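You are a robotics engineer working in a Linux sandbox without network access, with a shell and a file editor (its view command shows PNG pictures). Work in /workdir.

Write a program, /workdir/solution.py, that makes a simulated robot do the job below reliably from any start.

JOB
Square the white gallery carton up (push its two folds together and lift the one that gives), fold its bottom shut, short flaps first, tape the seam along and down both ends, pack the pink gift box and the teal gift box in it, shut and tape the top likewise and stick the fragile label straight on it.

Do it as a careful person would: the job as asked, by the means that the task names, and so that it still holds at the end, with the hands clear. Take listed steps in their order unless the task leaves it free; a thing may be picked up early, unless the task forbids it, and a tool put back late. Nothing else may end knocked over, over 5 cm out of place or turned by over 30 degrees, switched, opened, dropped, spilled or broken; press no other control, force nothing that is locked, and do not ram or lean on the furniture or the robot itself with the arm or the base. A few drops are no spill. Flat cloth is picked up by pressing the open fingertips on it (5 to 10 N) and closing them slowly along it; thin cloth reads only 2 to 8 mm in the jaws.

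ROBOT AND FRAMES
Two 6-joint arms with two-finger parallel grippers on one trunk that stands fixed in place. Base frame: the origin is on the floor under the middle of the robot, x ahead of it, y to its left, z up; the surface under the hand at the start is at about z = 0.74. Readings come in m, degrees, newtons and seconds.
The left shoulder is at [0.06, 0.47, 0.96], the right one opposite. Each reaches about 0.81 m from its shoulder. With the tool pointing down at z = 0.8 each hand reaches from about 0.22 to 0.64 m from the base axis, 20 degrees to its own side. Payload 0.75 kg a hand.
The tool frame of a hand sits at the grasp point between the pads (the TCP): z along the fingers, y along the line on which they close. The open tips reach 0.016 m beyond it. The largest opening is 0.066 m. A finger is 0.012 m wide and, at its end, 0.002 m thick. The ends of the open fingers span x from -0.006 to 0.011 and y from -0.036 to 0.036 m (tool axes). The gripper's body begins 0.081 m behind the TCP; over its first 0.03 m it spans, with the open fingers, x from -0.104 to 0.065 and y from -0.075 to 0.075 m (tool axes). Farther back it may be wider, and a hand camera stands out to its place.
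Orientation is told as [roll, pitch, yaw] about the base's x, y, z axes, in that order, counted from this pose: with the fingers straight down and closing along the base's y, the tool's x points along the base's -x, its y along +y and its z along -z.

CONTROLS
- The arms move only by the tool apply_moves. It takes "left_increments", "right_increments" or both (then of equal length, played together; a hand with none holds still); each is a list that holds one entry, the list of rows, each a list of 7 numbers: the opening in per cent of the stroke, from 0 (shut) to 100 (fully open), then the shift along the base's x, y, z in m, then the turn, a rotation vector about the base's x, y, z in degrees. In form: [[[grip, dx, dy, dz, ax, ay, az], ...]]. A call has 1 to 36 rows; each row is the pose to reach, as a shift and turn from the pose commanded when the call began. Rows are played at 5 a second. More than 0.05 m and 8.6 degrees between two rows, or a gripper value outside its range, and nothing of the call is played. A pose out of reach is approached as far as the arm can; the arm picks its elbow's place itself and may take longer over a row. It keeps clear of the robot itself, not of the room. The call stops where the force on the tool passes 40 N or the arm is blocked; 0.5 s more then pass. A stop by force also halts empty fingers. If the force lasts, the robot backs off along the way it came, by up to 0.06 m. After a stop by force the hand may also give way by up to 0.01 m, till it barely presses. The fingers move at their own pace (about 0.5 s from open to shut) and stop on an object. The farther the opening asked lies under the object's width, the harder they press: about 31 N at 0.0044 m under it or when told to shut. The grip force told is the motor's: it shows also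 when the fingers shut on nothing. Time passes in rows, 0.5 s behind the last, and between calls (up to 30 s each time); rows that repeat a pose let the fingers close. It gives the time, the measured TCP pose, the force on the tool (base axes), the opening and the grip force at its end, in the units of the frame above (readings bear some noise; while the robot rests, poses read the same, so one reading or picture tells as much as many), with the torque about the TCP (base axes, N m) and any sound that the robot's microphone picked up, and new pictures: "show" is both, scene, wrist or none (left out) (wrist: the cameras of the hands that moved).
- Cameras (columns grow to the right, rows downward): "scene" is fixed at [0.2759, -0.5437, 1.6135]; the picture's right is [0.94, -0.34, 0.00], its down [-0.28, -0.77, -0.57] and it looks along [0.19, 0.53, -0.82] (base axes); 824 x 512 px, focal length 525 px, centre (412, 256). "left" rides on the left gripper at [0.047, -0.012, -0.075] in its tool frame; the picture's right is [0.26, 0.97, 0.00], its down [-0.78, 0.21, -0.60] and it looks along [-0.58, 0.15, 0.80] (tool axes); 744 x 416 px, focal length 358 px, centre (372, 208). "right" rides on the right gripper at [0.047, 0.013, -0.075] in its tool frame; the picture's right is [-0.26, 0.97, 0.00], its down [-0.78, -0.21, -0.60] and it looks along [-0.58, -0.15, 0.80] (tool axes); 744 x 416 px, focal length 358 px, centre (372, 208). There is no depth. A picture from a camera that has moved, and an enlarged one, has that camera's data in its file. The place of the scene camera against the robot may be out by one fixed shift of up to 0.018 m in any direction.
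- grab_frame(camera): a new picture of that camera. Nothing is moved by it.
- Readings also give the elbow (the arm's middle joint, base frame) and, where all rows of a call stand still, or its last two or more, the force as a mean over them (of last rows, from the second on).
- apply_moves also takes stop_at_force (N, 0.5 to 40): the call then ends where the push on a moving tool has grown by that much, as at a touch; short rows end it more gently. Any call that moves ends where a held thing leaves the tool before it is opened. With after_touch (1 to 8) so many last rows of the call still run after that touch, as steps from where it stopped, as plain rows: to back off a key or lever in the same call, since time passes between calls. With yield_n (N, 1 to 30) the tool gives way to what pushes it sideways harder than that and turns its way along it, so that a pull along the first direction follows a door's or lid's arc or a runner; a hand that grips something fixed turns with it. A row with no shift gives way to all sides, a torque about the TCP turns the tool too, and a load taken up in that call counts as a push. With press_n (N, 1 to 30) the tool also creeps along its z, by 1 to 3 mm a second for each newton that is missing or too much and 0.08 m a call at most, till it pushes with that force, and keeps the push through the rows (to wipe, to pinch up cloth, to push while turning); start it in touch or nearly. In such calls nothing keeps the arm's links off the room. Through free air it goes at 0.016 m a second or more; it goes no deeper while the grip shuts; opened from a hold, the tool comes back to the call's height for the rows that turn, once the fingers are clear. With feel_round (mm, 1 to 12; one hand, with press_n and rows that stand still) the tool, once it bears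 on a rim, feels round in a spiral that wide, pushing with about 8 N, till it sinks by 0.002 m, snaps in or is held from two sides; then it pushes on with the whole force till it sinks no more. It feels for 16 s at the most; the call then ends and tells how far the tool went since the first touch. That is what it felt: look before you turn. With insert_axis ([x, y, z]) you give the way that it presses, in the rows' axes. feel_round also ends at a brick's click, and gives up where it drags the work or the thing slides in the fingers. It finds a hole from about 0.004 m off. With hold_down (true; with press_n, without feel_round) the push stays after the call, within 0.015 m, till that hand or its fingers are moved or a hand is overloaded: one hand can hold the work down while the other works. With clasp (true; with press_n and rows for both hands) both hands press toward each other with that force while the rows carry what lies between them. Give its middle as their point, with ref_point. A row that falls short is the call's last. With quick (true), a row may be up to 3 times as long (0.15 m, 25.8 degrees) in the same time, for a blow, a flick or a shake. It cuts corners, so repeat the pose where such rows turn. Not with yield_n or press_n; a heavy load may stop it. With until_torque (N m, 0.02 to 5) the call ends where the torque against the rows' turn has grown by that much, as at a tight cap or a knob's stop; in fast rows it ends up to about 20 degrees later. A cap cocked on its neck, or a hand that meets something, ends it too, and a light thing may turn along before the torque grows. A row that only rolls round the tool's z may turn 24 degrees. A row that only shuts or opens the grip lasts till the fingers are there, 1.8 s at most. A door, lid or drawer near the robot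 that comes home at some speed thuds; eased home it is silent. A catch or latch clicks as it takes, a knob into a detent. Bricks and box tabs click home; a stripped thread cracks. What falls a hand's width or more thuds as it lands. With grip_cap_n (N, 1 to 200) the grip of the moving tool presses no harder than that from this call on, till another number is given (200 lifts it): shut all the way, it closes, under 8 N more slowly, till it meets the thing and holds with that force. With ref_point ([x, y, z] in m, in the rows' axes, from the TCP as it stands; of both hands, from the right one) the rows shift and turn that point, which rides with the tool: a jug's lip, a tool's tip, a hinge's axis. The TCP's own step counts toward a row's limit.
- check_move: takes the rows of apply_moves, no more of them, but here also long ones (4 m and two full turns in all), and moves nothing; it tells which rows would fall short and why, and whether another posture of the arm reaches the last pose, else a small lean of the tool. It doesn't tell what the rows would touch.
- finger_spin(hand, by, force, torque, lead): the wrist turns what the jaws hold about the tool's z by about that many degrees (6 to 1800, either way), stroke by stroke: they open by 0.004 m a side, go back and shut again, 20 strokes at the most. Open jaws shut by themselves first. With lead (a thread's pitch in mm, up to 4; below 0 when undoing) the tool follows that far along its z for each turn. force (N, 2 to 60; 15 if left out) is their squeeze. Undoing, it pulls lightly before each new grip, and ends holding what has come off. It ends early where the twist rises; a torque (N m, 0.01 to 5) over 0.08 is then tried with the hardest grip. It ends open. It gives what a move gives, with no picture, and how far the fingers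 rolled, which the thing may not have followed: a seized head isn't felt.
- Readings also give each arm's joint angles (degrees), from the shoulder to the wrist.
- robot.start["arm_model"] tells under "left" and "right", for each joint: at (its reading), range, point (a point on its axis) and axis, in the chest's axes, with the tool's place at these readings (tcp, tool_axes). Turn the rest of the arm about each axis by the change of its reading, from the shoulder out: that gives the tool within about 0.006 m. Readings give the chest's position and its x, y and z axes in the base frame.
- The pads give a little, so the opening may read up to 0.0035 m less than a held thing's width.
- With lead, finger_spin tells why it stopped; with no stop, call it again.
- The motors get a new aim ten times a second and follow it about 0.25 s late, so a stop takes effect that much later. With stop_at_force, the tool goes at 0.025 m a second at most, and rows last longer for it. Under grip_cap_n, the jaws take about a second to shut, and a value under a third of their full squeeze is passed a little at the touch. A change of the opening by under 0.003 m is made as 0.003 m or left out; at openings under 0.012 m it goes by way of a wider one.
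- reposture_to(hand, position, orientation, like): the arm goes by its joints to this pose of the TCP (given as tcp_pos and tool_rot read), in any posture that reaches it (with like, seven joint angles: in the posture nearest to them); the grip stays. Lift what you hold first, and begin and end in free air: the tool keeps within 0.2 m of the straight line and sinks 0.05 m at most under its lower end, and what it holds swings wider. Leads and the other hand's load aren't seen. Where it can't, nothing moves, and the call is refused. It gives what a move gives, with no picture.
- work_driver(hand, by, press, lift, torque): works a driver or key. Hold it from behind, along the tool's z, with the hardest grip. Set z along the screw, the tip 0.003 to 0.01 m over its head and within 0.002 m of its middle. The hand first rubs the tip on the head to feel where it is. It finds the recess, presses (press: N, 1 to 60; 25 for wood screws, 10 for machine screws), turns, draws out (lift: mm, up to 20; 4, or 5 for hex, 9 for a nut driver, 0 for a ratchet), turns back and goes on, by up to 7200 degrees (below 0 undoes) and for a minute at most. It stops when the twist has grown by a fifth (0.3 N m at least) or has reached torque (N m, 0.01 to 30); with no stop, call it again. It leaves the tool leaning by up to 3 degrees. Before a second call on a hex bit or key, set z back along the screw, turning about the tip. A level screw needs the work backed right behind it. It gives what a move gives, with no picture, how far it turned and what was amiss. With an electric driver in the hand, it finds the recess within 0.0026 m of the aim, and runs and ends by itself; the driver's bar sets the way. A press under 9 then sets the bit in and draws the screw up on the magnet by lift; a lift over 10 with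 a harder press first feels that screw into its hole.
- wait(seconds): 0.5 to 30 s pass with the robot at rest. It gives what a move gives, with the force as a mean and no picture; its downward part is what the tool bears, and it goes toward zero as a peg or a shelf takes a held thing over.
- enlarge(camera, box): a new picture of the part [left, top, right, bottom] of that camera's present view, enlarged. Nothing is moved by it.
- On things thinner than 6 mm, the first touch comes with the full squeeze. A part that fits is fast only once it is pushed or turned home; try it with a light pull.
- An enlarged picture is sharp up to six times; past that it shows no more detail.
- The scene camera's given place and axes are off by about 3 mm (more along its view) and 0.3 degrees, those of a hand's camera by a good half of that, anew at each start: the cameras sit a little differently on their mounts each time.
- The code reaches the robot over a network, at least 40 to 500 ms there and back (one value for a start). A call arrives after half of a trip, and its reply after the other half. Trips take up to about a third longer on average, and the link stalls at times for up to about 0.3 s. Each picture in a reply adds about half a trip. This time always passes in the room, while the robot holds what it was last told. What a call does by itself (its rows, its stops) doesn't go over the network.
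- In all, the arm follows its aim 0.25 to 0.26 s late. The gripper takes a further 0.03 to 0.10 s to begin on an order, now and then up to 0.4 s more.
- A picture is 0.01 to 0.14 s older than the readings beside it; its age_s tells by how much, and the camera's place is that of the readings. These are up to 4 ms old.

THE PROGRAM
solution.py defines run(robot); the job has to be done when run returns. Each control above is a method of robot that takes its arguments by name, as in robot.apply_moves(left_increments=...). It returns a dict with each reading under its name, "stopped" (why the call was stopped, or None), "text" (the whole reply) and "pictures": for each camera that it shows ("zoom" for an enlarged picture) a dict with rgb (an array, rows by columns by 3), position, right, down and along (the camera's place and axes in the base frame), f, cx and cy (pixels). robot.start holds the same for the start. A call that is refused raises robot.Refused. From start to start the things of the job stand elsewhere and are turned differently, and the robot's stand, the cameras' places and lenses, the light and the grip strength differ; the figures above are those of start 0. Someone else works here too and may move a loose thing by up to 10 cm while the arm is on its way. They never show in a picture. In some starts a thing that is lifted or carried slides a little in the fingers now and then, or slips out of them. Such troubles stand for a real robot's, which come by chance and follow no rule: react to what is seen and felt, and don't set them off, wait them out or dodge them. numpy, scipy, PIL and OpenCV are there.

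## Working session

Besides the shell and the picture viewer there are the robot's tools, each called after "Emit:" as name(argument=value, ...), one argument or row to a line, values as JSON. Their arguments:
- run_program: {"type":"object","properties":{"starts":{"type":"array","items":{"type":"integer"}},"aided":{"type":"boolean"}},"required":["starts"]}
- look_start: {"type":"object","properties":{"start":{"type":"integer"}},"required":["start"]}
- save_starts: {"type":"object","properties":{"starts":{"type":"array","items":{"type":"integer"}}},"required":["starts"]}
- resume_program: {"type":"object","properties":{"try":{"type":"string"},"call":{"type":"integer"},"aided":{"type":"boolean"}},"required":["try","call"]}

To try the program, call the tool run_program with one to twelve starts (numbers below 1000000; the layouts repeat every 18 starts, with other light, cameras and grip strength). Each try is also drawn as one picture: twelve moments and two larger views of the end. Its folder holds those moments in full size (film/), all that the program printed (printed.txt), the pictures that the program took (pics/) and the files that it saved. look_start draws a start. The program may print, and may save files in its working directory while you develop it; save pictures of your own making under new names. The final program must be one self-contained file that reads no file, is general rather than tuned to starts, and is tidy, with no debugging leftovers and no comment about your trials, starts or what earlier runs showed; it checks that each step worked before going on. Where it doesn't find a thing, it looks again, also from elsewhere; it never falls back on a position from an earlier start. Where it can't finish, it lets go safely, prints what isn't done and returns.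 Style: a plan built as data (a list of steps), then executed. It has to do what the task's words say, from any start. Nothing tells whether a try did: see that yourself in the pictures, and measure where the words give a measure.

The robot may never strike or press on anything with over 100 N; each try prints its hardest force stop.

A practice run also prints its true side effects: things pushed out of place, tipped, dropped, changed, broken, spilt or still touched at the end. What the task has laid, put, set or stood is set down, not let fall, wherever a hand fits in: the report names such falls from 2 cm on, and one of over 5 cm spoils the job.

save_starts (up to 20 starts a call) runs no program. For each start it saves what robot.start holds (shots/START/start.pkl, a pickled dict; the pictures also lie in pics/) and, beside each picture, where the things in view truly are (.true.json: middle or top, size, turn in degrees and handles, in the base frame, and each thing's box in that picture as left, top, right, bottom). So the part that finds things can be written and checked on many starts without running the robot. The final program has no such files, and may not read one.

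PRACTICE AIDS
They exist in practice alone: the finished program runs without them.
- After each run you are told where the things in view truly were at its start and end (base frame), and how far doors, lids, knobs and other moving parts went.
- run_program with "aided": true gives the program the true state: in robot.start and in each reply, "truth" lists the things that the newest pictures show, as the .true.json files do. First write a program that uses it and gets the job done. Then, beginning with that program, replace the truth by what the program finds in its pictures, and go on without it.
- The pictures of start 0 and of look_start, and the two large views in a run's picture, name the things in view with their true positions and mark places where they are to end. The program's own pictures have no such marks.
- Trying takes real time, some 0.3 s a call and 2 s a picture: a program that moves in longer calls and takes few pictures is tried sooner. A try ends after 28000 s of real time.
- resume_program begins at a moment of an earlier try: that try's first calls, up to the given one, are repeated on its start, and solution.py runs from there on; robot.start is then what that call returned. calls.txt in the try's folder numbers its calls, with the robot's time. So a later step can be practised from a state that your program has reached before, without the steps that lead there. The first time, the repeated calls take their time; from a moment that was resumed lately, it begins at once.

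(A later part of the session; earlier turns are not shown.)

Emit:
run_program(
  starts=[128,129,130,131,132,133,134,135,136,137],
  aided=true,
)

```text
start 128: the program ran to its end; ended at 1601 s after 720 calls; force stops 0; side effects: none; picture: runs/144_start128/film.png
truly, at the start (base frame, m): white gallery carton middle [0.52, -0.12, 0.742], turned -90.0 degrees; pink gift box middle [0.408, 0.117, 0.757], turned -95.0 degrees; white gallery carton inside top [0.475, -0.12, 0.813], turned -90.0 degrees; teal gift box middle [0.548, 0.159, 0.757], turned -75.0 degrees; fragile label middle [0.647, 0.14, 0.815], turned -91.0 degrees; white gallery carton left bottom flap middle [0.438, -0.09, 0.748], turned to 0.0 degrees (shut 90.0, open 0.0); white gallery carton front bottom flap middle [0.434, -0.12, 0.742], turned to 0.0 degrees (shut 90.0, open 0.0); white gallery carton back bottom flap middle [0.434, -0.26, 0.751], turned to 0.0 degrees (shut 90.0, open 0.0); white gallery carton left wall middle [0.52, -0.09, 0.748], turned to 2.0 degrees (shut 90.0, open 0.0); white gallery carton back wall middle [0.52, -0.26, 0.751], turned to 178.0 degrees (shut 90.0, open 0.0); white gallery carton left top flap middle [0.602, -0.09, 0.748], turned to 0.0 degrees (shut 90.0, open 0.0); white gallery carton front top flap middle [0.606, -0.12, 0.742], turned to 0.0 degrees (shut 90.0, open 0.0); white gallery carton back top flap middle [0.606, -0.26, 0.751], turned to 0.0 degrees (shut 90.0, open 0.0); label feeder middle [0.673, 0.14, 0.777], turned -91.0 degrees
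truly, at the end (base frame, m): white gallery carton middle [0.467, -0.102, 0.792], turned -46.0 degrees; fragile label middle [0.439, -0.137, 0.845], turned -137.0 degrees; red tape gun middle [0.555, -0.541, 0.769], turned 3.0 degrees; white gallery carton back wall middle [0.367, -0.205, 0.792], turned to 92.1 degrees (shut 90.0, open 0.0); white gallery carton back top flap middle [0.393, -0.18, 0.843], turned to 90.2 degrees (shut 90.0, open 0.0); white gallery carton right top flap middle [0.462, -0.202, 0.839], turned to 90.0 degrees (shut 90.0, open 0.0); white gallery carton right wall middle [0.488, -0.227, 0.792], turned to 87.9 degrees (shut 90.0, open 0.0); white gallery carton front top flap middle [0.442, -0.126, 0.843], turned to 90.3 degrees (shut 90.0, open 0.0); white gallery carton left top flap middle [0.372, -0.105, 0.839], turned to 90.0 degrees (shut 90.0, open 0.0)
truly, parts that move: white gallery carton left bottom flap turns from 90 (shut) to 0 (open) degrees: 0 at the start, 0 to 160.1 on the way, 89.7 at the end; white gallery carton front bottom flap turns from 90 (shut) to 0 (open) degrees: 0 at the start, -1.4 to 90.6 on the way, 90 at the end; white gallery carton back bottom flap turns from 90 (shut) to 0 (open) degrees: 0 at the start, -1.5 to 90.4 on the way, 90 at the end; white gallery carton left wall turns from 90 (shut) to 0 (open) degrees: 2 at the start, 2 to 135 on the way, 87.9 at the end; white gallery carton back wall turns from 90 (shut) to 0 (open) degrees: 178 at the start, 45 to 178 on the way, 92.1 at the end; white gallery carton left top flap turns from 90 (shut) to 0 (open) degrees: 0 at the start, 0 to 156.7 on the way, 90 at the end; white gallery carton front top flap turns from 90 (shut) to 0 (open) degrees: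 0 at the start, -1.6 to 90.4 on the way, 90.3 at the end; white gallery carton back top flap turns from 90 (shut) to 0 (open) degrees: 0 at the start, -2.4 to 90.4 on the way, 90.2 at the end

start 129: the program ran to its end; ended at 1474 s after 734 calls; force stops 0; side effects: none; picture: runs/144_start129/film.png
truly, at the start (base frame, m): white gallery carton middle [0.42, -0.02, 0.742], turned -90.0 degrees; pink gift box middle [0.307, 0.255, 0.757], turned -101.0 degrees; white gallery carton inside top [0.375, -0.02, 0.813], turned -90.0 degrees; teal gift box middle [0.438, 0.261, 0.757], turned -112.0 degrees; fragile label middle [0.54, 0.263, 0.815], turned -86.0 degrees; white gallery carton left bottom flap middle [0.338, 0.01, 0.748], turned to 0.0 degrees (shut 90.0, open 0.0); white gallery carton front bottom flap middle [0.334, -0.02, 0.742], turned to 0.0 degrees (shut 90.0, open 0.0); white gallery carton left wall middle [0.42, 0.01, 0.748], turned to 2.0 degrees (shut 90.0, open 0.0); white gallery carton back bottom flap middle [0.334, -0.16, 0.751], turned to 0.0 degrees (shut 90.0, open 0.0); white gallery carton back wall middle [0.42, -0.16, 0.751], turned to 178.0 degrees (shut 90.0, open 0.0); white gallery carton left top flap middle [0.502, 0.01, 0.748], turned to 0.0 degrees (shut 90.0, open 0.0); white gallery carton front top flap middle [0.506, -0.02, 0.742], turned to 0.0 degrees (shut 90.0, open 0.0); white gallery carton right bottom flap middle [0.338, -0.19, 0.744], turned to -0.0 degrees (shut 90.0, open 0.0); white gallery carton right wall middle [0.42, -0.19, 0.744], turned to 2.0 degrees (shut 90.0, open 0.0); label feeder middle [0.566, 0.265, 0.777], turned -86.0 degrees; white gallery carton back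 top flap middle [0.506, -0.16, 0.751], turned to 0.0 degrees (shut 90.0, open 0.0)
truly, at the end (base frame, m): white gallery carton middle [0.357, -0.205, 0.792], turned 131.0 degrees; fragile label middle [0.393, -0.175, 0.845], turned -139.0 degrees; red tape gun middle [0.468, -0.442, 0.769], turned 0.0 degrees; label feeder middle [0.566, 0.265, 0.777], turned -86.0 degrees; white gallery carton left top flap middle [0.453, -0.207, 0.838], turned to 91.2 degrees (shut 90.0, open 0.0); white gallery carton front top flap middle [0.383, -0.182, 0.843], turned to 90.4 degrees (shut 90.0, open 0.0); white gallery carton left wall middle [0.477, -0.233, 0.792], turned to 88.8 degrees (shut 90.0, open 0.0); white gallery carton left bottom flap middle [0.453, -0.207, 0.745], turned to 89.7 degrees (shut 90.0, open 0.0); white gallery carton back top flap middle [0.436, -0.132, 0.843], turned to 90.4 degrees (shut 90.0, open 0.0); white gallery carton right top flap middle [0.366, -0.107, 0.838], turned to 92.3 degrees (shut 90.0, open 0.0)
truly, parts that move: white gallery carton left bottom flap turns from 90 (shut) to 0 (open) degrees: 0 at the start, -0.7 to 154.4 on the way, 89.7 at the end; white gallery carton front bottom flap turns from 90 (shut) to 0 (open) degrees: 0 at the start, -0.7 to 90.7 on the way, 90 at the end; white gallery carton left wall turns from 90 (shut) to 0 (open) degrees: 2 at the start, 2 to 135 on the way, 88.8 at the end; white gallery carton back bottom flap turns from 90 (shut) to 0 (open) degrees: 0 at the start, -0.5 to 90.9 on the way, 90 at the end; white gallery carton back wall turns from 90 (shut) to 0 (open) degrees: 178 at the start, 45 to 178 on the way, 91.2 at the end; white gallery carton left top flap turns from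 90 (shut) to 0 (open) degrees: 0 at the start, 0 to 143.4 on the way, 91.2 at the end; white gallery carton front top flap turns from 90 (shut) to 0 (open) degrees: 0 at the start, -1 to 90.5 on the way, 90.4 at the end; white gallery carton right bottom flap turns from 90 (shut) to 0 (open) degrees: -0 at the start, -0 to 155.2 on the way, 89.7 at the end

start 130: the program ran to its end; ended at 1422 s after 738 calls; force stops 1, the hardest at 44 N; side effects: none; picture: runs/144_start130/film.png
truly, at the start (base frame, m): white gallery carton middle [0.419, -0.072, 0.742], turned -90.0 degrees; pink gift box middle [0.304, 0.213, 0.757], turned -76.0 degrees; white gallery carton inside top [0.375, -0.072, 0.813], turned -90.0 degrees; teal gift box middle [0.417, 0.17, 0.757], turned -101.0 degrees; fragile label middle [0.531, 0.221, 0.815], turned -100.0 degrees; white gallery carton left bottom flap middle [0.337, -0.042, 0.748], turned to 0.0 degrees (shut 90.0, open 0.0); white gallery carton front bottom flap middle [0.333, -0.072, 0.742], turned to 0.0 degrees (shut 90.0, open 0.0); white gallery carton back bottom flap middle [0.333, -0.212, 0.751], turned to 0.0 degrees (shut 90.0, open 0.0); white gallery carton left wall middle [0.419, -0.042, 0.748], turned to 2.0 degrees (shut 90.0, open 0.0); label feeder middle [0.556, 0.216, 0.777], turned -100.0 degrees; white gallery carton right bottom flap middle [0.336, -0.242, 0.744], turned to -0.0 degrees (shut 90.0, open 0.0); white gallery carton back wall middle [0.419, -0.212, 0.751], turned to 178.0 degrees (shut 90.0, open 0.0); white gallery carton right wall middle [0.419, -0.242, 0.744], turned to 2.0 degrees (shut 90.0, open 0.0); white gallery carton left top flap middle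 [0.502, -0.042, 0.748], turned to 0.0 degrees (shut 90.0, open 0.0); white gallery carton front top flap middle [0.506, -0.072, 0.742], turned to 0.0 degrees (shut 90.0, open 0.0); white gallery carton back top flap middle [0.505, -0.212, 0.751], turned to 0.0 degrees (shut 90.0, open 0.0)
truly, at the end (base frame, m): white gallery carton middle [0.462, -0.1, 0.792], turned -46.0 degrees; fragile label middle [0.431, -0.131, 0.845], turned -136.0 degrees; red tape gun middle [0.457, -0.473, 0.769], turned -9.0 degrees; white gallery carton back wall middle [0.361, -0.203, 0.792], turned to 91.1 degrees (shut 90.0, open 0.0); white gallery carton back top flap middle [0.386, -0.178, 0.843], turned to 90.3 degrees (shut 90.0, open 0.0); white gallery carton right top flap middle [0.457, -0.199, 0.838], turned to 91.8 degrees (shut 90.0, open 0.0); label feeder middle [0.556, 0.216, 0.777], turned -100.0 degrees; white gallery carton right wall middle [0.482, -0.224, 0.792], turned to 88.9 degrees (shut 90.0, open 0.0); white gallery carton front top flap middle [0.436, -0.125, 0.843], turned to 90.5 degrees (shut 90.0, open 0.0); white gallery carton left top flap middle [0.365, -0.104, 0.837], turned to 93.0 degrees (shut 90.0, open 0.0)
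truly, parts that move: white gallery carton left bottom flap turns from 90 (shut) to 0 (open) degrees: 0 at the start, 0 to 160 on the way, 89.7 at the end; white gallery carton front bottom flap turns from 90 (shut) to 0 (open) degrees: 0 at the start, -1.4 to 90.9 on the way, 90 at the end; white gallery carton back bottom flap turns from 90 (shut) to 0 (open) degrees: 0 at the start, -0.8 to 90.7 on the way, 90 at the end; white gallery carton left wall turns from 90 (shut) to 0 (open) degrees: 2 at the start, 2 to 135 on the way, 88.9 at the end; white gallery carton right bottom flap turns from 90 (shut) to 0 (open) degrees: -0 at the start, -0 to 156.1 on the way, 89.7 at the end; white gallery carton back wall turns from 90 (shut) to 0 (open) degrees: 178 at the start, 45 to 178 on the way, 91.1 at the end; white gallery carton right wall turns from 90 (shut) to 0 (open) degrees: 2 at the start, 2 to 135 on the way, 88.9 at the end; white gallery carton left top flap turns from 90 (shut) to 0 (open) degrees: 0 at the start, 0 to 155.5 on the way, 93 at the end

start 131: the program ran to its end; ended at 1491 s after 713 calls; force stops 0; side effects: none; picture: runs/144_start131/film.png
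truly, at the start (base frame, m): white gallery carton middle [0.42, -0.12, 0.742], turned -90.0 degrees; pink gift box middle [0.33, 0.139, 0.757], turned -87.0 degrees; white gallery carton inside top [0.375, -0.12, 0.813], turned -90.0 degrees; teal gift box middle [0.414, 0.127, 0.757], turned -99.0 degrees; fragile label middle [0.522, 0.158, 0.815], turned -79.0 degrees; white gallery carton back bottom flap middle [0.334, -0.26, 0.751], turned to 0.0 degrees (shut 90.0, open 0.0); white gallery carton back wall middle [0.42, -0.26, 0.751], turned to 178.0 degrees (shut 90.0, open 0.0); white gallery carton front bottom flap middle [0.334, -0.12, 0.742], turned to 0.0 degrees (shut 90.0, open 0.0); white gallery carton right bottom flap middle [0.338, -0.29, 0.744], turned to -0.0 degrees (shut 90.0, open 0.0); white gallery carton left bottom flap middle [0.338, -0.09, 0.748], turned to 0.0 degrees (shut 90.0, open 0.0); white gallery carton right wall middle [0.42, -0.29, 0.744], turned to 2.0 degrees (shut 90.0, open 0.0); white gallery carton left wall middle [0.42, -0.09, 0.748], turned to 2.0 degrees (shut 90.0, open 0.0); white gallery carton back top flap middle [0.506, -0.26, 0.751], turned to 0.0 degrees (shut 90.0, open 0.0); white gallery carton right top flap middle [0.502, -0.29, 0.744], turned to -0.0 degrees (shut 90.0, open 0.0); white gallery carton front top flap middle [0.506, -0.12, 0.742], turned to 0.0 degrees (shut 90.0, open 0.0); white gallery carton left top flap middle [0.502, -0.09, 0.748], turned to 0.0 degrees (shut 90.0, open 0.0)
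truly, at the end (base frame, m): white gallery carton middle [0.471, -0.109, 0.792], turned -47.0 degrees; fragile label middle [0.444, -0.141, 0.845], turned -137.0 degrees; red tape gun middle [0.452, -0.508, 0.769], turned -1.0 degrees; label feeder middle [0.548, 0.163, 0.777], turned -79.0 degrees
truly, parts that move: white gallery carton back bottom flap turns from 90 (shut) to 0 (open) degrees: 0 at the start, -1.2 to 90.4 on the way, 90 at the end; white gallery carton back wall turns from 90 (shut) to 0 (open) degrees: 178 at the start, 45 to 178 on the way, 92.8 at the end; white gallery carton front bottom flap turns from 90 (shut) to 0 (open) degrees: 0 at the start, -1.5 to 90.5 on the way, 90 at the end; white gallery carton right bottom flap turns from 90 (shut) to 0 (open) degrees: -0 at the start, -0 to 157.8 on the way, 89.7 at the end; white gallery carton left bottom flap turns from 90 (shut) to 0 (open) degrees: 0 at the start, 0 to 159.7 on the way, 89.7 at the end; white gallery carton right wall turns from 90 (shut) to 0 (open) degrees: 2 at the start, 2 to 135 on the way, 87.2 at the end; white gallery carton left wall turns from 90 (shut) to 0 (open) degrees: 2 at the start, 2 to 135 on the way, 87.2 at the end; white gallery carton back top flap turns from 90 (shut) to 0 (open) degrees: 0 at the start, -0.3 to 90.4 on the way, 90.2 at the end

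start 132: the program ran to its end; ended at 1501 s after 700 calls; force stops 0; side effects: none; picture: runs/144_start132/film.png
truly, at the start (base frame, m): white gallery carton middle [0.47, -0.02, 0.742], turned -90.0 degrees; pink gift box middle [0.379, 0.22, 0.757], turned -93.0 degrees; white gallery carton inside top [0.425, -0.02, 0.813], turned -90.0 degrees; teal gift box middle [0.473, 0.229, 0.757], turned -105.0 degrees; fragile label middle [0.585, 0.26, 0.815], turned -93.0 degrees; white gallery carton left bottom flap middle [0.388, 0.01, 0.748], turned to 0.0 degrees (shut 90.0, open 0.0); white gallery carton front bottom flap middle [0.384, -0.02, 0.742], turned to 0.0 degrees (shut 90.0, open 0.0); white gallery carton back bottom flap middle [0.384, -0.16, 0.751], turned to 0.0 degrees (shut 90.0, open 0.0); white gallery carton left wall middle [0.47, 0.01, 0.748], turned to 2.0 degrees (shut 90.0, open 0.0); white gallery carton back wall middle [0.47, -0.16, 0.751], turned to 178.0 degrees (shut 90.0, open 0.0); white gallery carton left top flap middle [0.552, 0.01, 0.748], turned to 0.0 degrees (shut 90.0, open 0.0); label feeder middle [0.611, 0.259, 0.777], turned -93.0 degrees; white gallery carton front top flap middle [0.556, -0.02, 0.742], turned to 0.0 degrees (shut 90.0, open 0.0); white gallery carton back top flap middle [0.556, -0.16, 0.751], turned to 0.0 degrees (shut 90.0, open 0.0)
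truly, at the end (base frame, m): white gallery carton middle [0.465, -0.102, 0.792], turned -47.0 degrees; fragile label middle [0.441, -0.135, 0.845], turned -137.0 degrees; white gallery carton back top flap middle [0.39, -0.18, 0.843], turned to 90.2 degrees (shut 90.0, open 0.0); white gallery carton back wall middle [0.364, -0.204, 0.792], turned to 92.5 degrees (shut 90.0, open 0.0); red tape gun middle [0.497, -0.457, 0.769], turned 11.0 degrees; white gallery carton right top flap middle [0.459, -0.202, 0.839], turned to 90.8 degrees (shut 90.0, open 0.0); white gallery carton right wall middle [0.484, -0.228, 0.792], turned to 87.5 degrees (shut 90.0, open 0.0); white gallery carton front top flap middle [0.439, -0.126, 0.843], turned to 90.4 degrees (shut 90.0, open 0.0); white gallery carton left top flap middle [0.371, -0.104, 0.837], turned to 93.6 degrees (shut 90.0, open 0.0); white gallery carton left wall middle [0.345, -0.079, 0.792], turned to 87.5 degrees (shut 90.0, open 0.0)
truly, parts that move: white gallery carton left bottom flap turns from 90 (shut) to 0 (open) degrees: 0 at the start, 0 to 160.5 on the way, 89.7 at the end; white gallery carton front bottom flap turns from 90 (shut) to 0 (open) degrees: 0 at the start, -1.5 to 90.5 on the way, 90 at the end; white gallery carton back bottom flap turns from 90 (shut) to 0 (open) degrees: 0 at the start, -0.6 to 90.4 on the way, 90 at the end; white gallery carton left wall turns from 90 (shut) to 0 (open) degrees: 2 at the start, 2 to 135 on the way, 87.5 at the end; white gallery carton back wall turns from 90 (shut) to 0 (open) degrees: 178 at the start, 45 to 178 on the way, 92.5 at the end; white gallery carton left top flap turns from 90 (shut) to 0 (open) degrees: 0 at the start, 0 to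 157 on the way, 93.6 at the end; white gallery carton front top flap turns from 90 (shut) to 0 (open) degrees: 0 at the start, -2 to 90.5 on the way, 90.4 at the end; white gallery carton back top flap turns from 90 (shut) to 0 (open) degrees: 0 at the start, -0.5 to 90.4 on the way, 90.2 at the end

start 133: the program ran to its end; ended at 1424 s after 696 calls; force stops 0; side effects: teal gift box was let fall 3 cm into its place; picture: runs/144_start133/film.png
truly, at the start (base frame, m): white gallery carton middle [0.42, -0.02, 0.742], turned -90.0 degrees; pink gift box middle [0.302, 0.265, 0.757], turned -81.0 degrees; white gallery carton inside top [0.375, -0.02, 0.813], turned -90.0 degrees; teal gift box middle [0.408, 0.231, 0.757], turned -88.0 degrees; fragile label middle [0.542, 0.253, 0.815], turned -86.0 degrees; white gallery carton front bottom flap middle [0.334, -0.02, 0.742], turned to 0.0 degrees (shut 90.0, open 0.0); white gallery carton left bottom flap middle [0.338, 0.01, 0.748], turned to 0.0 degrees (shut 90.0, open 0.0); white gallery carton back bottom flap middle [0.334, -0.16, 0.751], turned to 0.0 degrees (shut 90.0, open 0.0); white gallery carton left wall middle [0.42, 0.01, 0.748], turned to 2.0 degrees (shut 90.0, open 0.0); white gallery carton back wall middle [0.42, -0.16, 0.751], turned to 178.0 degrees (shut 90.0, open 0.0); white gallery carton left top flap middle [0.502, 0.01, 0.748], turned to 0.0 degrees (shut 90.0, open 0.0); white gallery carton front top flap middle [0.506, -0.02, 0.742], turned to 0.0 degrees (shut 90.0, open 0.0); white gallery carton back top flap middle [0.506, -0.16, 0.751], turned to 0.0 degrees (shut 90.0, open 0.0); label feeder middle [0.568, 0.254, 0.777], turned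 -86.0 degrees; red tape gun middle [0.45, -0.435, 0.769], turned 20.0 degrees
truly, at the end (base frame, m): white gallery carton middle [0.477, -0.11, 0.792], turned -49.0 degrees; fragile label middle [0.451, -0.14, 0.845], turned -140.0 degrees; red tape gun middle [0.446, -0.44, 0.769], turned 21.0 degrees; white gallery carton back top flap middle [0.399, -0.184, 0.843], turned to 90.2 degrees (shut 90.0, open 0.0); white gallery carton back wall middle [0.372, -0.208, 0.792], turned to 92.1 degrees (shut 90.0, open 0.0); white gallery carton right top flap middle [0.467, -0.209, 0.838], turned to 91.1 degrees (shut 90.0, open 0.0); white gallery carton right wall middle [0.491, -0.235, 0.792], turned to 87.9 degrees (shut 90.0, open 0.0); white gallery carton back bottom flap middle [0.399, -0.184, 0.742], turned to 90.0 degrees (shut 90.0, open 0.0); white gallery carton front top flap middle [0.45, -0.133, 0.843], turned to 90.5 degrees (shut 90.0, open 0.0); white gallery carton left top flap middle [0.382, -0.108, 0.836], turned to 94.4 degrees (shut 90.0, open 0.0); white gallery carton left wall middle [0.358, -0.082, 0.792], turned to 87.9 degrees (shut 90.0, open 0.0); label feeder middle [0.568, 0.254, 0.777], turned -86.0 degrees
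truly, parts that move: white gallery carton front bottom flap turns from 90 (shut) to 0 (open) degrees: 0 at the start, -0.3 to 90.6 on the way, 90 at the end; white gallery carton left bottom flap turns from 90 (shut) to 0 (open) degrees: 0 at the start, -0.1 to 157.3 on the way, 89.7 at the end; white gallery carton back bottom flap turns from 90 (shut) to 0 (open) degrees: 0 at the start, -0.6 to 90.5 on the way, 90 at the end; white gallery carton left wall turns from 90 (shut) to 0 (open) degrees: 2 at the start, 2 to 135 on the way, 87.9 at the end; white gallery carton back wall turns from 90 (shut) to 0 (open) degrees: 178 at the start, 45 to 178 on the way, 92.1 at the end; white gallery carton left top flap turns from 90 (shut) to 0 (open) degrees: 0 at the start, 0 to 157.9 on the way, 94.4 at the end; white gallery carton front top flap turns from 90 (shut) to 0 (open) degrees: 0 at the start, -2.7 to 90.5 on the way, 90.5 at the end; white gallery carton back top flap turns from 90 (shut) to 0 (open) degrees: 0 at the start, -0.3 to 90.4 on the way, 90.2 at the end

start 134: the program ran to its end; ended at 1435 s after 686 calls; force stops 0; side effects: none; picture: runs/144_start134/film.png
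truly, at the start (base frame, m): white gallery carton middle [0.42, -0.02, 0.742], turned -90.0 degrees; pink gift box middle [0.304, 0.223, 0.757], turned -79.0 degrees; white gallery carton inside top [0.375, -0.02, 0.813], turned -90.0 degrees; teal gift box middle [0.434, 0.27, 0.757], turned -120.0 degrees; fragile label middle [0.548, 0.262, 0.815], turned -82.0 degrees; white gallery carton left bottom flap middle [0.338, 0.01, 0.748], turned to 0.0 degrees (shut 90.0, open 0.0); white gallery carton front bottom flap middle [0.334, -0.02, 0.742], turned to 0.0 degrees (shut 90.0, open 0.0); white gallery carton back bottom flap middle [0.334, -0.16, 0.751], turned to 0.0 degrees (shut 90.0, open 0.0); white gallery carton left wall middle [0.42, 0.01, 0.748], turned to 2.0 degrees (shut 90.0, open 0.0); white gallery carton back wall middle [0.42, -0.16, 0.751], turned to 178.0 degrees (shut 90.0, open 0.0); white gallery carton right wall middle [0.42, -0.19, 0.744], turned to 2.0 degrees (shut 90.0, open 0.0); white gallery carton left top flap middle [0.502, 0.01, 0.748], turned to 0.0 degrees (shut 90.0, open 0.0); white gallery carton front top flap middle [0.506, -0.02, 0.742], turned to 0.0 degrees (shut 90.0, open 0.0); white gallery carton back top flap middle [0.506, -0.16, 0.751], turned to 0.0 degrees (shut 90.0, open 0.0); label feeder middle [0.574, 0.266, 0.777], turned -82.0 degrees; red tape gun middle [0.448, -0.415, 0.769], turned -12.0 degrees
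truly, at the end (base frame, m): white gallery carton middle [0.463, -0.098, 0.792], turned -45.0 degrees; fragile label middle [0.437, -0.134, 0.845], turned -136.0 degrees; red tape gun middle [0.445, -0.413, 0.769], turned -11.0 degrees; white gallery carton back top flap middle [0.39, -0.178, 0.843], turned to 90.2 degrees (shut 90.0, open 0.0); white gallery carton back wall middle [0.364, -0.203, 0.792], turned to 92.3 degrees (shut 90.0, open 0.0); white gallery carton right top flap middle [0.459, -0.199, 0.839], turned to 90.0 degrees (shut 90.0, open 0.0); white gallery carton right wall middle [0.485, -0.223, 0.792], turned to 87.7 degrees (shut 90.0, open 0.0); white gallery carton back bottom flap middle [0.39, -0.178, 0.742], turned to 90.0 degrees (shut 90.0, open 0.0); white gallery carton front top flap middle [0.437, -0.123, 0.843], turned to 90.3 degrees (shut 90.0, open 0.0); white gallery carton left top flap middle [0.368, -0.102, 0.839], turned to 90.0 degrees (shut 90.0, open 0.0); label feeder middle [0.574, 0.266, 0.777], turned -82.0 degrees; white gallery carton left wall middle [0.342, -0.078, 0.792], turned to 87.7 degrees (shut 90.0, open 0.0)
truly, parts that move: white gallery carton left bottom flap turns from 90 (shut) to 0 (open) degrees: 0 at the start, -0.3 to 159.3 on the way, 89.7 at the end; white gallery carton front bottom flap turns from 90 (shut) to 0 (open) degrees: 0 at the start, -0.4 to 90.6 on the way, 90 at the end; white gallery carton back bottom flap turns from 90 (shut) to 0 (open) degrees: 0 at the start, -0.6 to 90.5 on the way, 90 at the end; white gallery carton left wall turns from 90 (shut) to 0 (open) degrees: 2 at the start, 2 to 135 on the way, 87.7 at the end; white gallery carton back wall turns from 90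 (shut) to 0 (open) degrees: 178 at the start, 45 to 178 on the way, 92.3 at the end; white gallery carton right wall turns from 90 (shut) to 0 (open) degrees: 2 at the start, 2 to 135 on the way, 87.7 at the end; white gallery carton left top flap turns from 90 (shut) to 0 (open) degrees: 0 at the start, 0 to 154.5 on the way, 90 at the end; white gallery carton front top flap turns from 90 (shut) to 0 (open) degrees: 0 at the start, -1.7 to 90.4 on the way, 90.3 at the end

start 135: the program ran to its end; ended at 1601 s after 809 calls; force stops 0; side effects: none; picture: runs/144_start135/film.png
truly, at the start (base frame, m): white gallery carton middle [0.47, -0.12, 0.742], turned -90.0 degrees; pink gift box middle [0.38, 0.121, 0.757], turned -83.0 degrees; white gallery carton inside top [0.425, -0.12, 0.813], turned -90.0 degrees; teal gift box middle [0.477, 0.134, 0.757], turned -87.0 degrees; fragile label middle [0.584, 0.148, 0.815], turned -88.0 degrees; white gallery carton left bottom flap middle [0.388, -0.09, 0.748], turned to 0.0 degrees (shut 90.0, open 0.0); label feeder middle [0.61, 0.15, 0.777], turned -88.0 degrees; white gallery carton front bottom flap middle [0.384, -0.12, 0.742], turned to 0.0 degrees (shut 90.0, open 0.0); white gallery carton back bottom flap middle [0.384, -0.26, 0.751], turned to 0.0 degrees (shut 90.0, open 0.0); white gallery carton left wall middle [0.47, -0.09, 0.748], turned to 2.0 degrees (shut 90.0, open 0.0); white gallery carton right bottom flap middle [0.388, -0.29, 0.744], turned to -0.0 degrees (shut 90.0, open 0.0); white gallery carton back wall middle [0.47, -0.26, 0.751], turned to 178.0 degrees (shut 90.0, open 0.0); white gallery carton right wall middle [0.47, -0.29, 0.744], turned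 to 2.0 degrees (shut 90.0, open 0.0); white gallery carton left top flap middle [0.552, -0.09, 0.748], turned to 0.0 degrees (shut 90.0, open 0.0); white gallery carton front top flap middle [0.556, -0.12, 0.742], turned to 0.0 degrees (shut 90.0, open 0.0); white gallery carton back top flap middle [0.556, -0.26, 0.751], turned to 0.0 degrees (shut 90.0, open 0.0)
truly, at the end (base frame, m): white gallery carton middle [0.469, -0.1, 0.792], turned -43.0 degrees; fragile label middle [0.441, -0.133, 0.845], turned -134.0 degrees; white gallery carton back top flap middle [0.398, -0.181, 0.843], turned to 90.4 degrees (shut 90.0, open 0.0); white gallery carton back wall middle [0.373, -0.207, 0.792], turned to 92.0 degrees (shut 90.0, open 0.0); white gallery carton right top flap middle [0.468, -0.2, 0.838], turned to 92.1 degrees (shut 90.0, open 0.0); white gallery carton left top flap middle [0.373, -0.107, 0.835], turned to 96.3 degrees (shut 90.0, open 0.0); white gallery carton front top flap middle [0.444, -0.125, 0.843], turned to 90.6 degrees (shut 90.0, open 0.0); white gallery carton right wall middle [0.495, -0.223, 0.792], turned to 88.0 degrees (shut 90.0, open 0.0); white gallery carton left wall middle [0.347, -0.083, 0.792], turned to 88.0 degrees (shut 90.0, open 0.0); label feeder middle [0.61, 0.15, 0.777], turned -88.0 degrees
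truly, parts that move: white gallery carton left bottom flap turns from 90 (shut) to 0 (open) degrees: 0 at the start, -0.3 to 156.9 on the way, 89.7 at the end; white gallery carton front bottom flap turns from 90 (shut) to 0 (open) degrees: 0 at the start, 0 to 90.6 on the way, 90 at the end; white gallery carton back bottom flap turns from 90 (shut) to 0 (open) degrees: 0 at the start, -0.4 to 90.7 on the way, 90 at the end; white gallery carton left wall turns from 90 (shut) to 0 (open) degrees: 2 at the start, 2 to 135 on the way, 88 at the end; white gallery carton right bottom flap turns from 90 (shut) to 0 (open) degrees: -0 at the start, -0.1 to 156.7 on the way, 89.7 at the end; white gallery carton back wall turns from 90 (shut) to 0 (open) degrees: 178 at the start, 45 to 178 on the way, 92 at the end; white gallery carton right wall turns from 90 (shut) to 0 (open) degrees: 2 at the start, 2 to 135 on the way, 88 at the end; white gallery carton left top flap turns from 90 (shut) to 0 (open) degrees: 0 at the start, 0 to 158.9 on the way, 96.3 at the end

start 136: the program ran to its end; ended at 1401 s after 714 calls; force stops 0; side effects: none; picture: runs/144_start136/film.png
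truly, at the start (base frame, m): white gallery carton middle [0.47, -0.07, 0.742], turned -90.0 degrees; pink gift box middle [0.384, 0.211, 0.757], turned -86.0 degrees; white gallery carton inside top [0.425, -0.07, 0.813], turned -90.0 degrees; teal gift box middle [0.47, 0.209, 0.757], turned -83.0 degrees; fragile label middle [0.586, 0.203, 0.815], turned -84.0 degrees; white gallery carton left bottom flap middle [0.388, -0.04, 0.748], turned to 0.0 degrees (shut 90.0, open 0.0); white gallery carton front bottom flap middle [0.384, -0.07, 0.742], turned to 0.0 degrees (shut 90.0, open 0.0); white gallery carton left wall middle [0.47, -0.04, 0.748], turned to 2.0 degrees (shut 90.0, open 0.0); white gallery carton back bottom flap middle [0.384, -0.21, 0.751], turned to 0.0 degrees (shut 90.0, open 0.0); white gallery carton right bottom flap middle [0.388, -0.24, 0.744], turned to -0.0 degrees (shut 90.0, open 0.0); white gallery carton back wall middle [0.47, -0.21, 0.751], turned to 178.0 degrees (shut 90.0, open 0.0); label feeder middle [0.612, 0.205, 0.777], turned -84.0 degrees; white gallery carton left top flap middle [0.552, -0.04, 0.748], turned to 0.0 degrees (shut 90.0, open 0.0); white gallery carton right wall middle [0.47, -0.24, 0.744], turned to 2.0 degrees (shut 90.0, open 0.0); white gallery carton front top flap middle [0.556, -0.07, 0.742], turned to 0.0 degrees (shut 90.0, open 0.0); white gallery carton back top flap middle [0.556, -0.21, 0.751], turned to 0.0 degrees (shut 90.0, open 0.0)
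truly, at the end (base frame, m): white gallery carton middle [0.463, -0.107, 0.792], turned -46.0 degrees; fragile label middle [0.436, -0.14, 0.845], turned -137.0 degrees; white gallery carton back top flap middle [0.388, -0.185, 0.843], turned to 90.3 degrees (shut 90.0, open 0.0); white gallery carton back wall middle [0.362, -0.21, 0.792], turned to 92.0 degrees (shut 90.0, open 0.0); white gallery carton left top flap middle [0.368, -0.11, 0.838], turned to 91.8 degrees (shut 90.0, open 0.0); white gallery carton right top flap middle [0.457, -0.207, 0.839], turned to 90.6 degrees (shut 90.0, open 0.0); white gallery carton front top flap middle [0.437, -0.132, 0.843], turned to 90.4 degrees (shut 90.0, open 0.0); white gallery carton left wall middle [0.342, -0.085, 0.792], turned to 88.0 degrees (shut 90.0, open 0.0); label feeder middle [0.612, 0.205, 0.777], turned -84.0 degrees; white gallery carton right wall middle [0.483, -0.232, 0.792], turned to 88.0 degrees (shut 90.0, open 0.0)
truly, parts that move: white gallery carton left bottom flap turns from 90 (shut) to 0 (open) degrees: 0 at the start, 0 to 155.4 on the way, 89.7 at the end; white gallery carton front bottom flap turns from 90 (shut) to 0 (open) degrees: 0 at the start, -1.5 to 90.5 on the way, 90 at the end; white gallery carton left wall turns from 90 (shut) to 0 (open) degrees: 2 at the start, 2 to 135 on the way, 88 at the end; white gallery carton back bottom flap turns from 90 (shut) to 0 (open) degrees: 0 at the start, -0.5 to 90.6 on the way, 90 at the end; white gallery carton right bottom flap turns from 90 (shut) to 0 (open) degrees: -0 at the start, -0 to 155.5 on the way, 89.7 at the end; white gallery carton back wall turns from 90 (shut) to 0 (open) degrees: 178 at the start,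 45 to 178 on the way, 92 at the end; white gallery carton left top flap turns from 90 (shut) to 0 (open) degrees: 0 at the start, 0 to 155.7 on the way, 91.8 at the end; white gallery carton right wall turns from 90 (shut) to 0 (open) degrees: 2 at the start, 2 to 135 on the way, 88 at the end

start 137: the program ran to its end; ended at 1583 s after 768 calls; force stops 1, the hardest at 45 N; side effects: teal gift box was let fall 3 cm into its place; picture: runs/144_start137/film.png
truly, at the start (base frame, m): white gallery carton middle [0.42, -0.07, 0.742], turned -90.0 degrees; pink gift box middle [0.307, 0.181, 0.757], turned -75.0 degrees; white gallery carton inside top [0.375, -0.07, 0.813], turned -90.0 degrees; teal gift box middle [0.414, 0.178, 0.757], turned -98.0 degrees; fragile label middle [0.548, 0.209, 0.815], turned -85.0 degrees; white gallery carton left bottom flap middle [0.338, -0.04, 0.748], turned to 0.0 degrees (shut 90.0, open 0.0); white gallery carton front bottom flap middle [0.334, -0.07, 0.742], turned to 0.0 degrees (shut 90.0, open 0.0); white gallery carton left wall middle [0.42, -0.04, 0.748], turned to 2.0 degrees (shut 90.0, open 0.0); white gallery carton back bottom flap middle [0.334, -0.21, 0.751], turned to 0.0 degrees (shut 90.0, open 0.0); white gallery carton back wall middle [0.42, -0.21, 0.751], turned to 178.0 degrees (shut 90.0, open 0.0); white gallery carton left top flap middle [0.502, -0.04, 0.748], turned to 0.0 degrees (shut 90.0, open 0.0); white gallery carton front top flap middle [0.506, -0.07, 0.742], turned to 0.0 degrees (shut 90.0, open 0.0); white gallery carton right bottom flap middle [0.338, -0.24, 0.744], turned to -0.0 degrees (shut 90.0, open 0.0); white gallery carton right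 wall middle [0.42, -0.24, 0.744], turned to 2.0 degrees (shut 90.0, open 0.0); label feeder middle [0.573, 0.211, 0.777], turned -85.0 degrees; white gallery carton back top flap middle [0.506, -0.21, 0.751], turned to 0.0 degrees (shut 90.0, open 0.0)
truly, at the end (base frame, m): white gallery carton middle [0.46, -0.093, 0.792], turned -43.0 degrees; fragile label middle [0.434, -0.128, 0.845], turned -133.0 degrees; red tape gun middle [0.451, -0.51, 0.769], turned 4.0 degrees; label feeder middle [0.573, 0.211, 0.777], turned -85.0 degrees
truly, parts that move: white gallery carton left bottom flap turns from 90 (shut) to 0 (open) degrees: 0 at the start, -0.4 to 160 on the way, 89.7 at the end; white gallery carton front bottom flap turns from 90 (shut) to 0 (open) degrees: 0 at the start, -1.5 to 90.6 on the way, 90 at the end; white gallery carton left wall turns from 90 (shut) to 0 (open) degrees: 2 at the start, 2 to 135 on the way, 87.6 at the end; white gallery carton back bottom flap turns from 90 (shut) to 0 (open) degrees: 0 at the start, -1.1 to 90.4 on the way, 90 at the end; white gallery carton back wall turns from 90 (shut) to 0 (open) degrees: 178 at the start, 45 to 178 on the way, 92.4 at the end; white gallery carton left top flap turns from 90 (shut) to 0 (open) degrees: 0 at the start, 0 to 158.6 on the way, 94.8 at the end; white gallery carton front top flap turns from 90 (shut) to 0 (open) degrees: 0 at the start, -0.6 to 90.5 on the way, 90.5 at the end; white gallery carton right bottom flap turns from 90 (shut) to 0 (open) degrees: -0 at the start, -0 to 158.6 on the way, 89.7 at the end
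```

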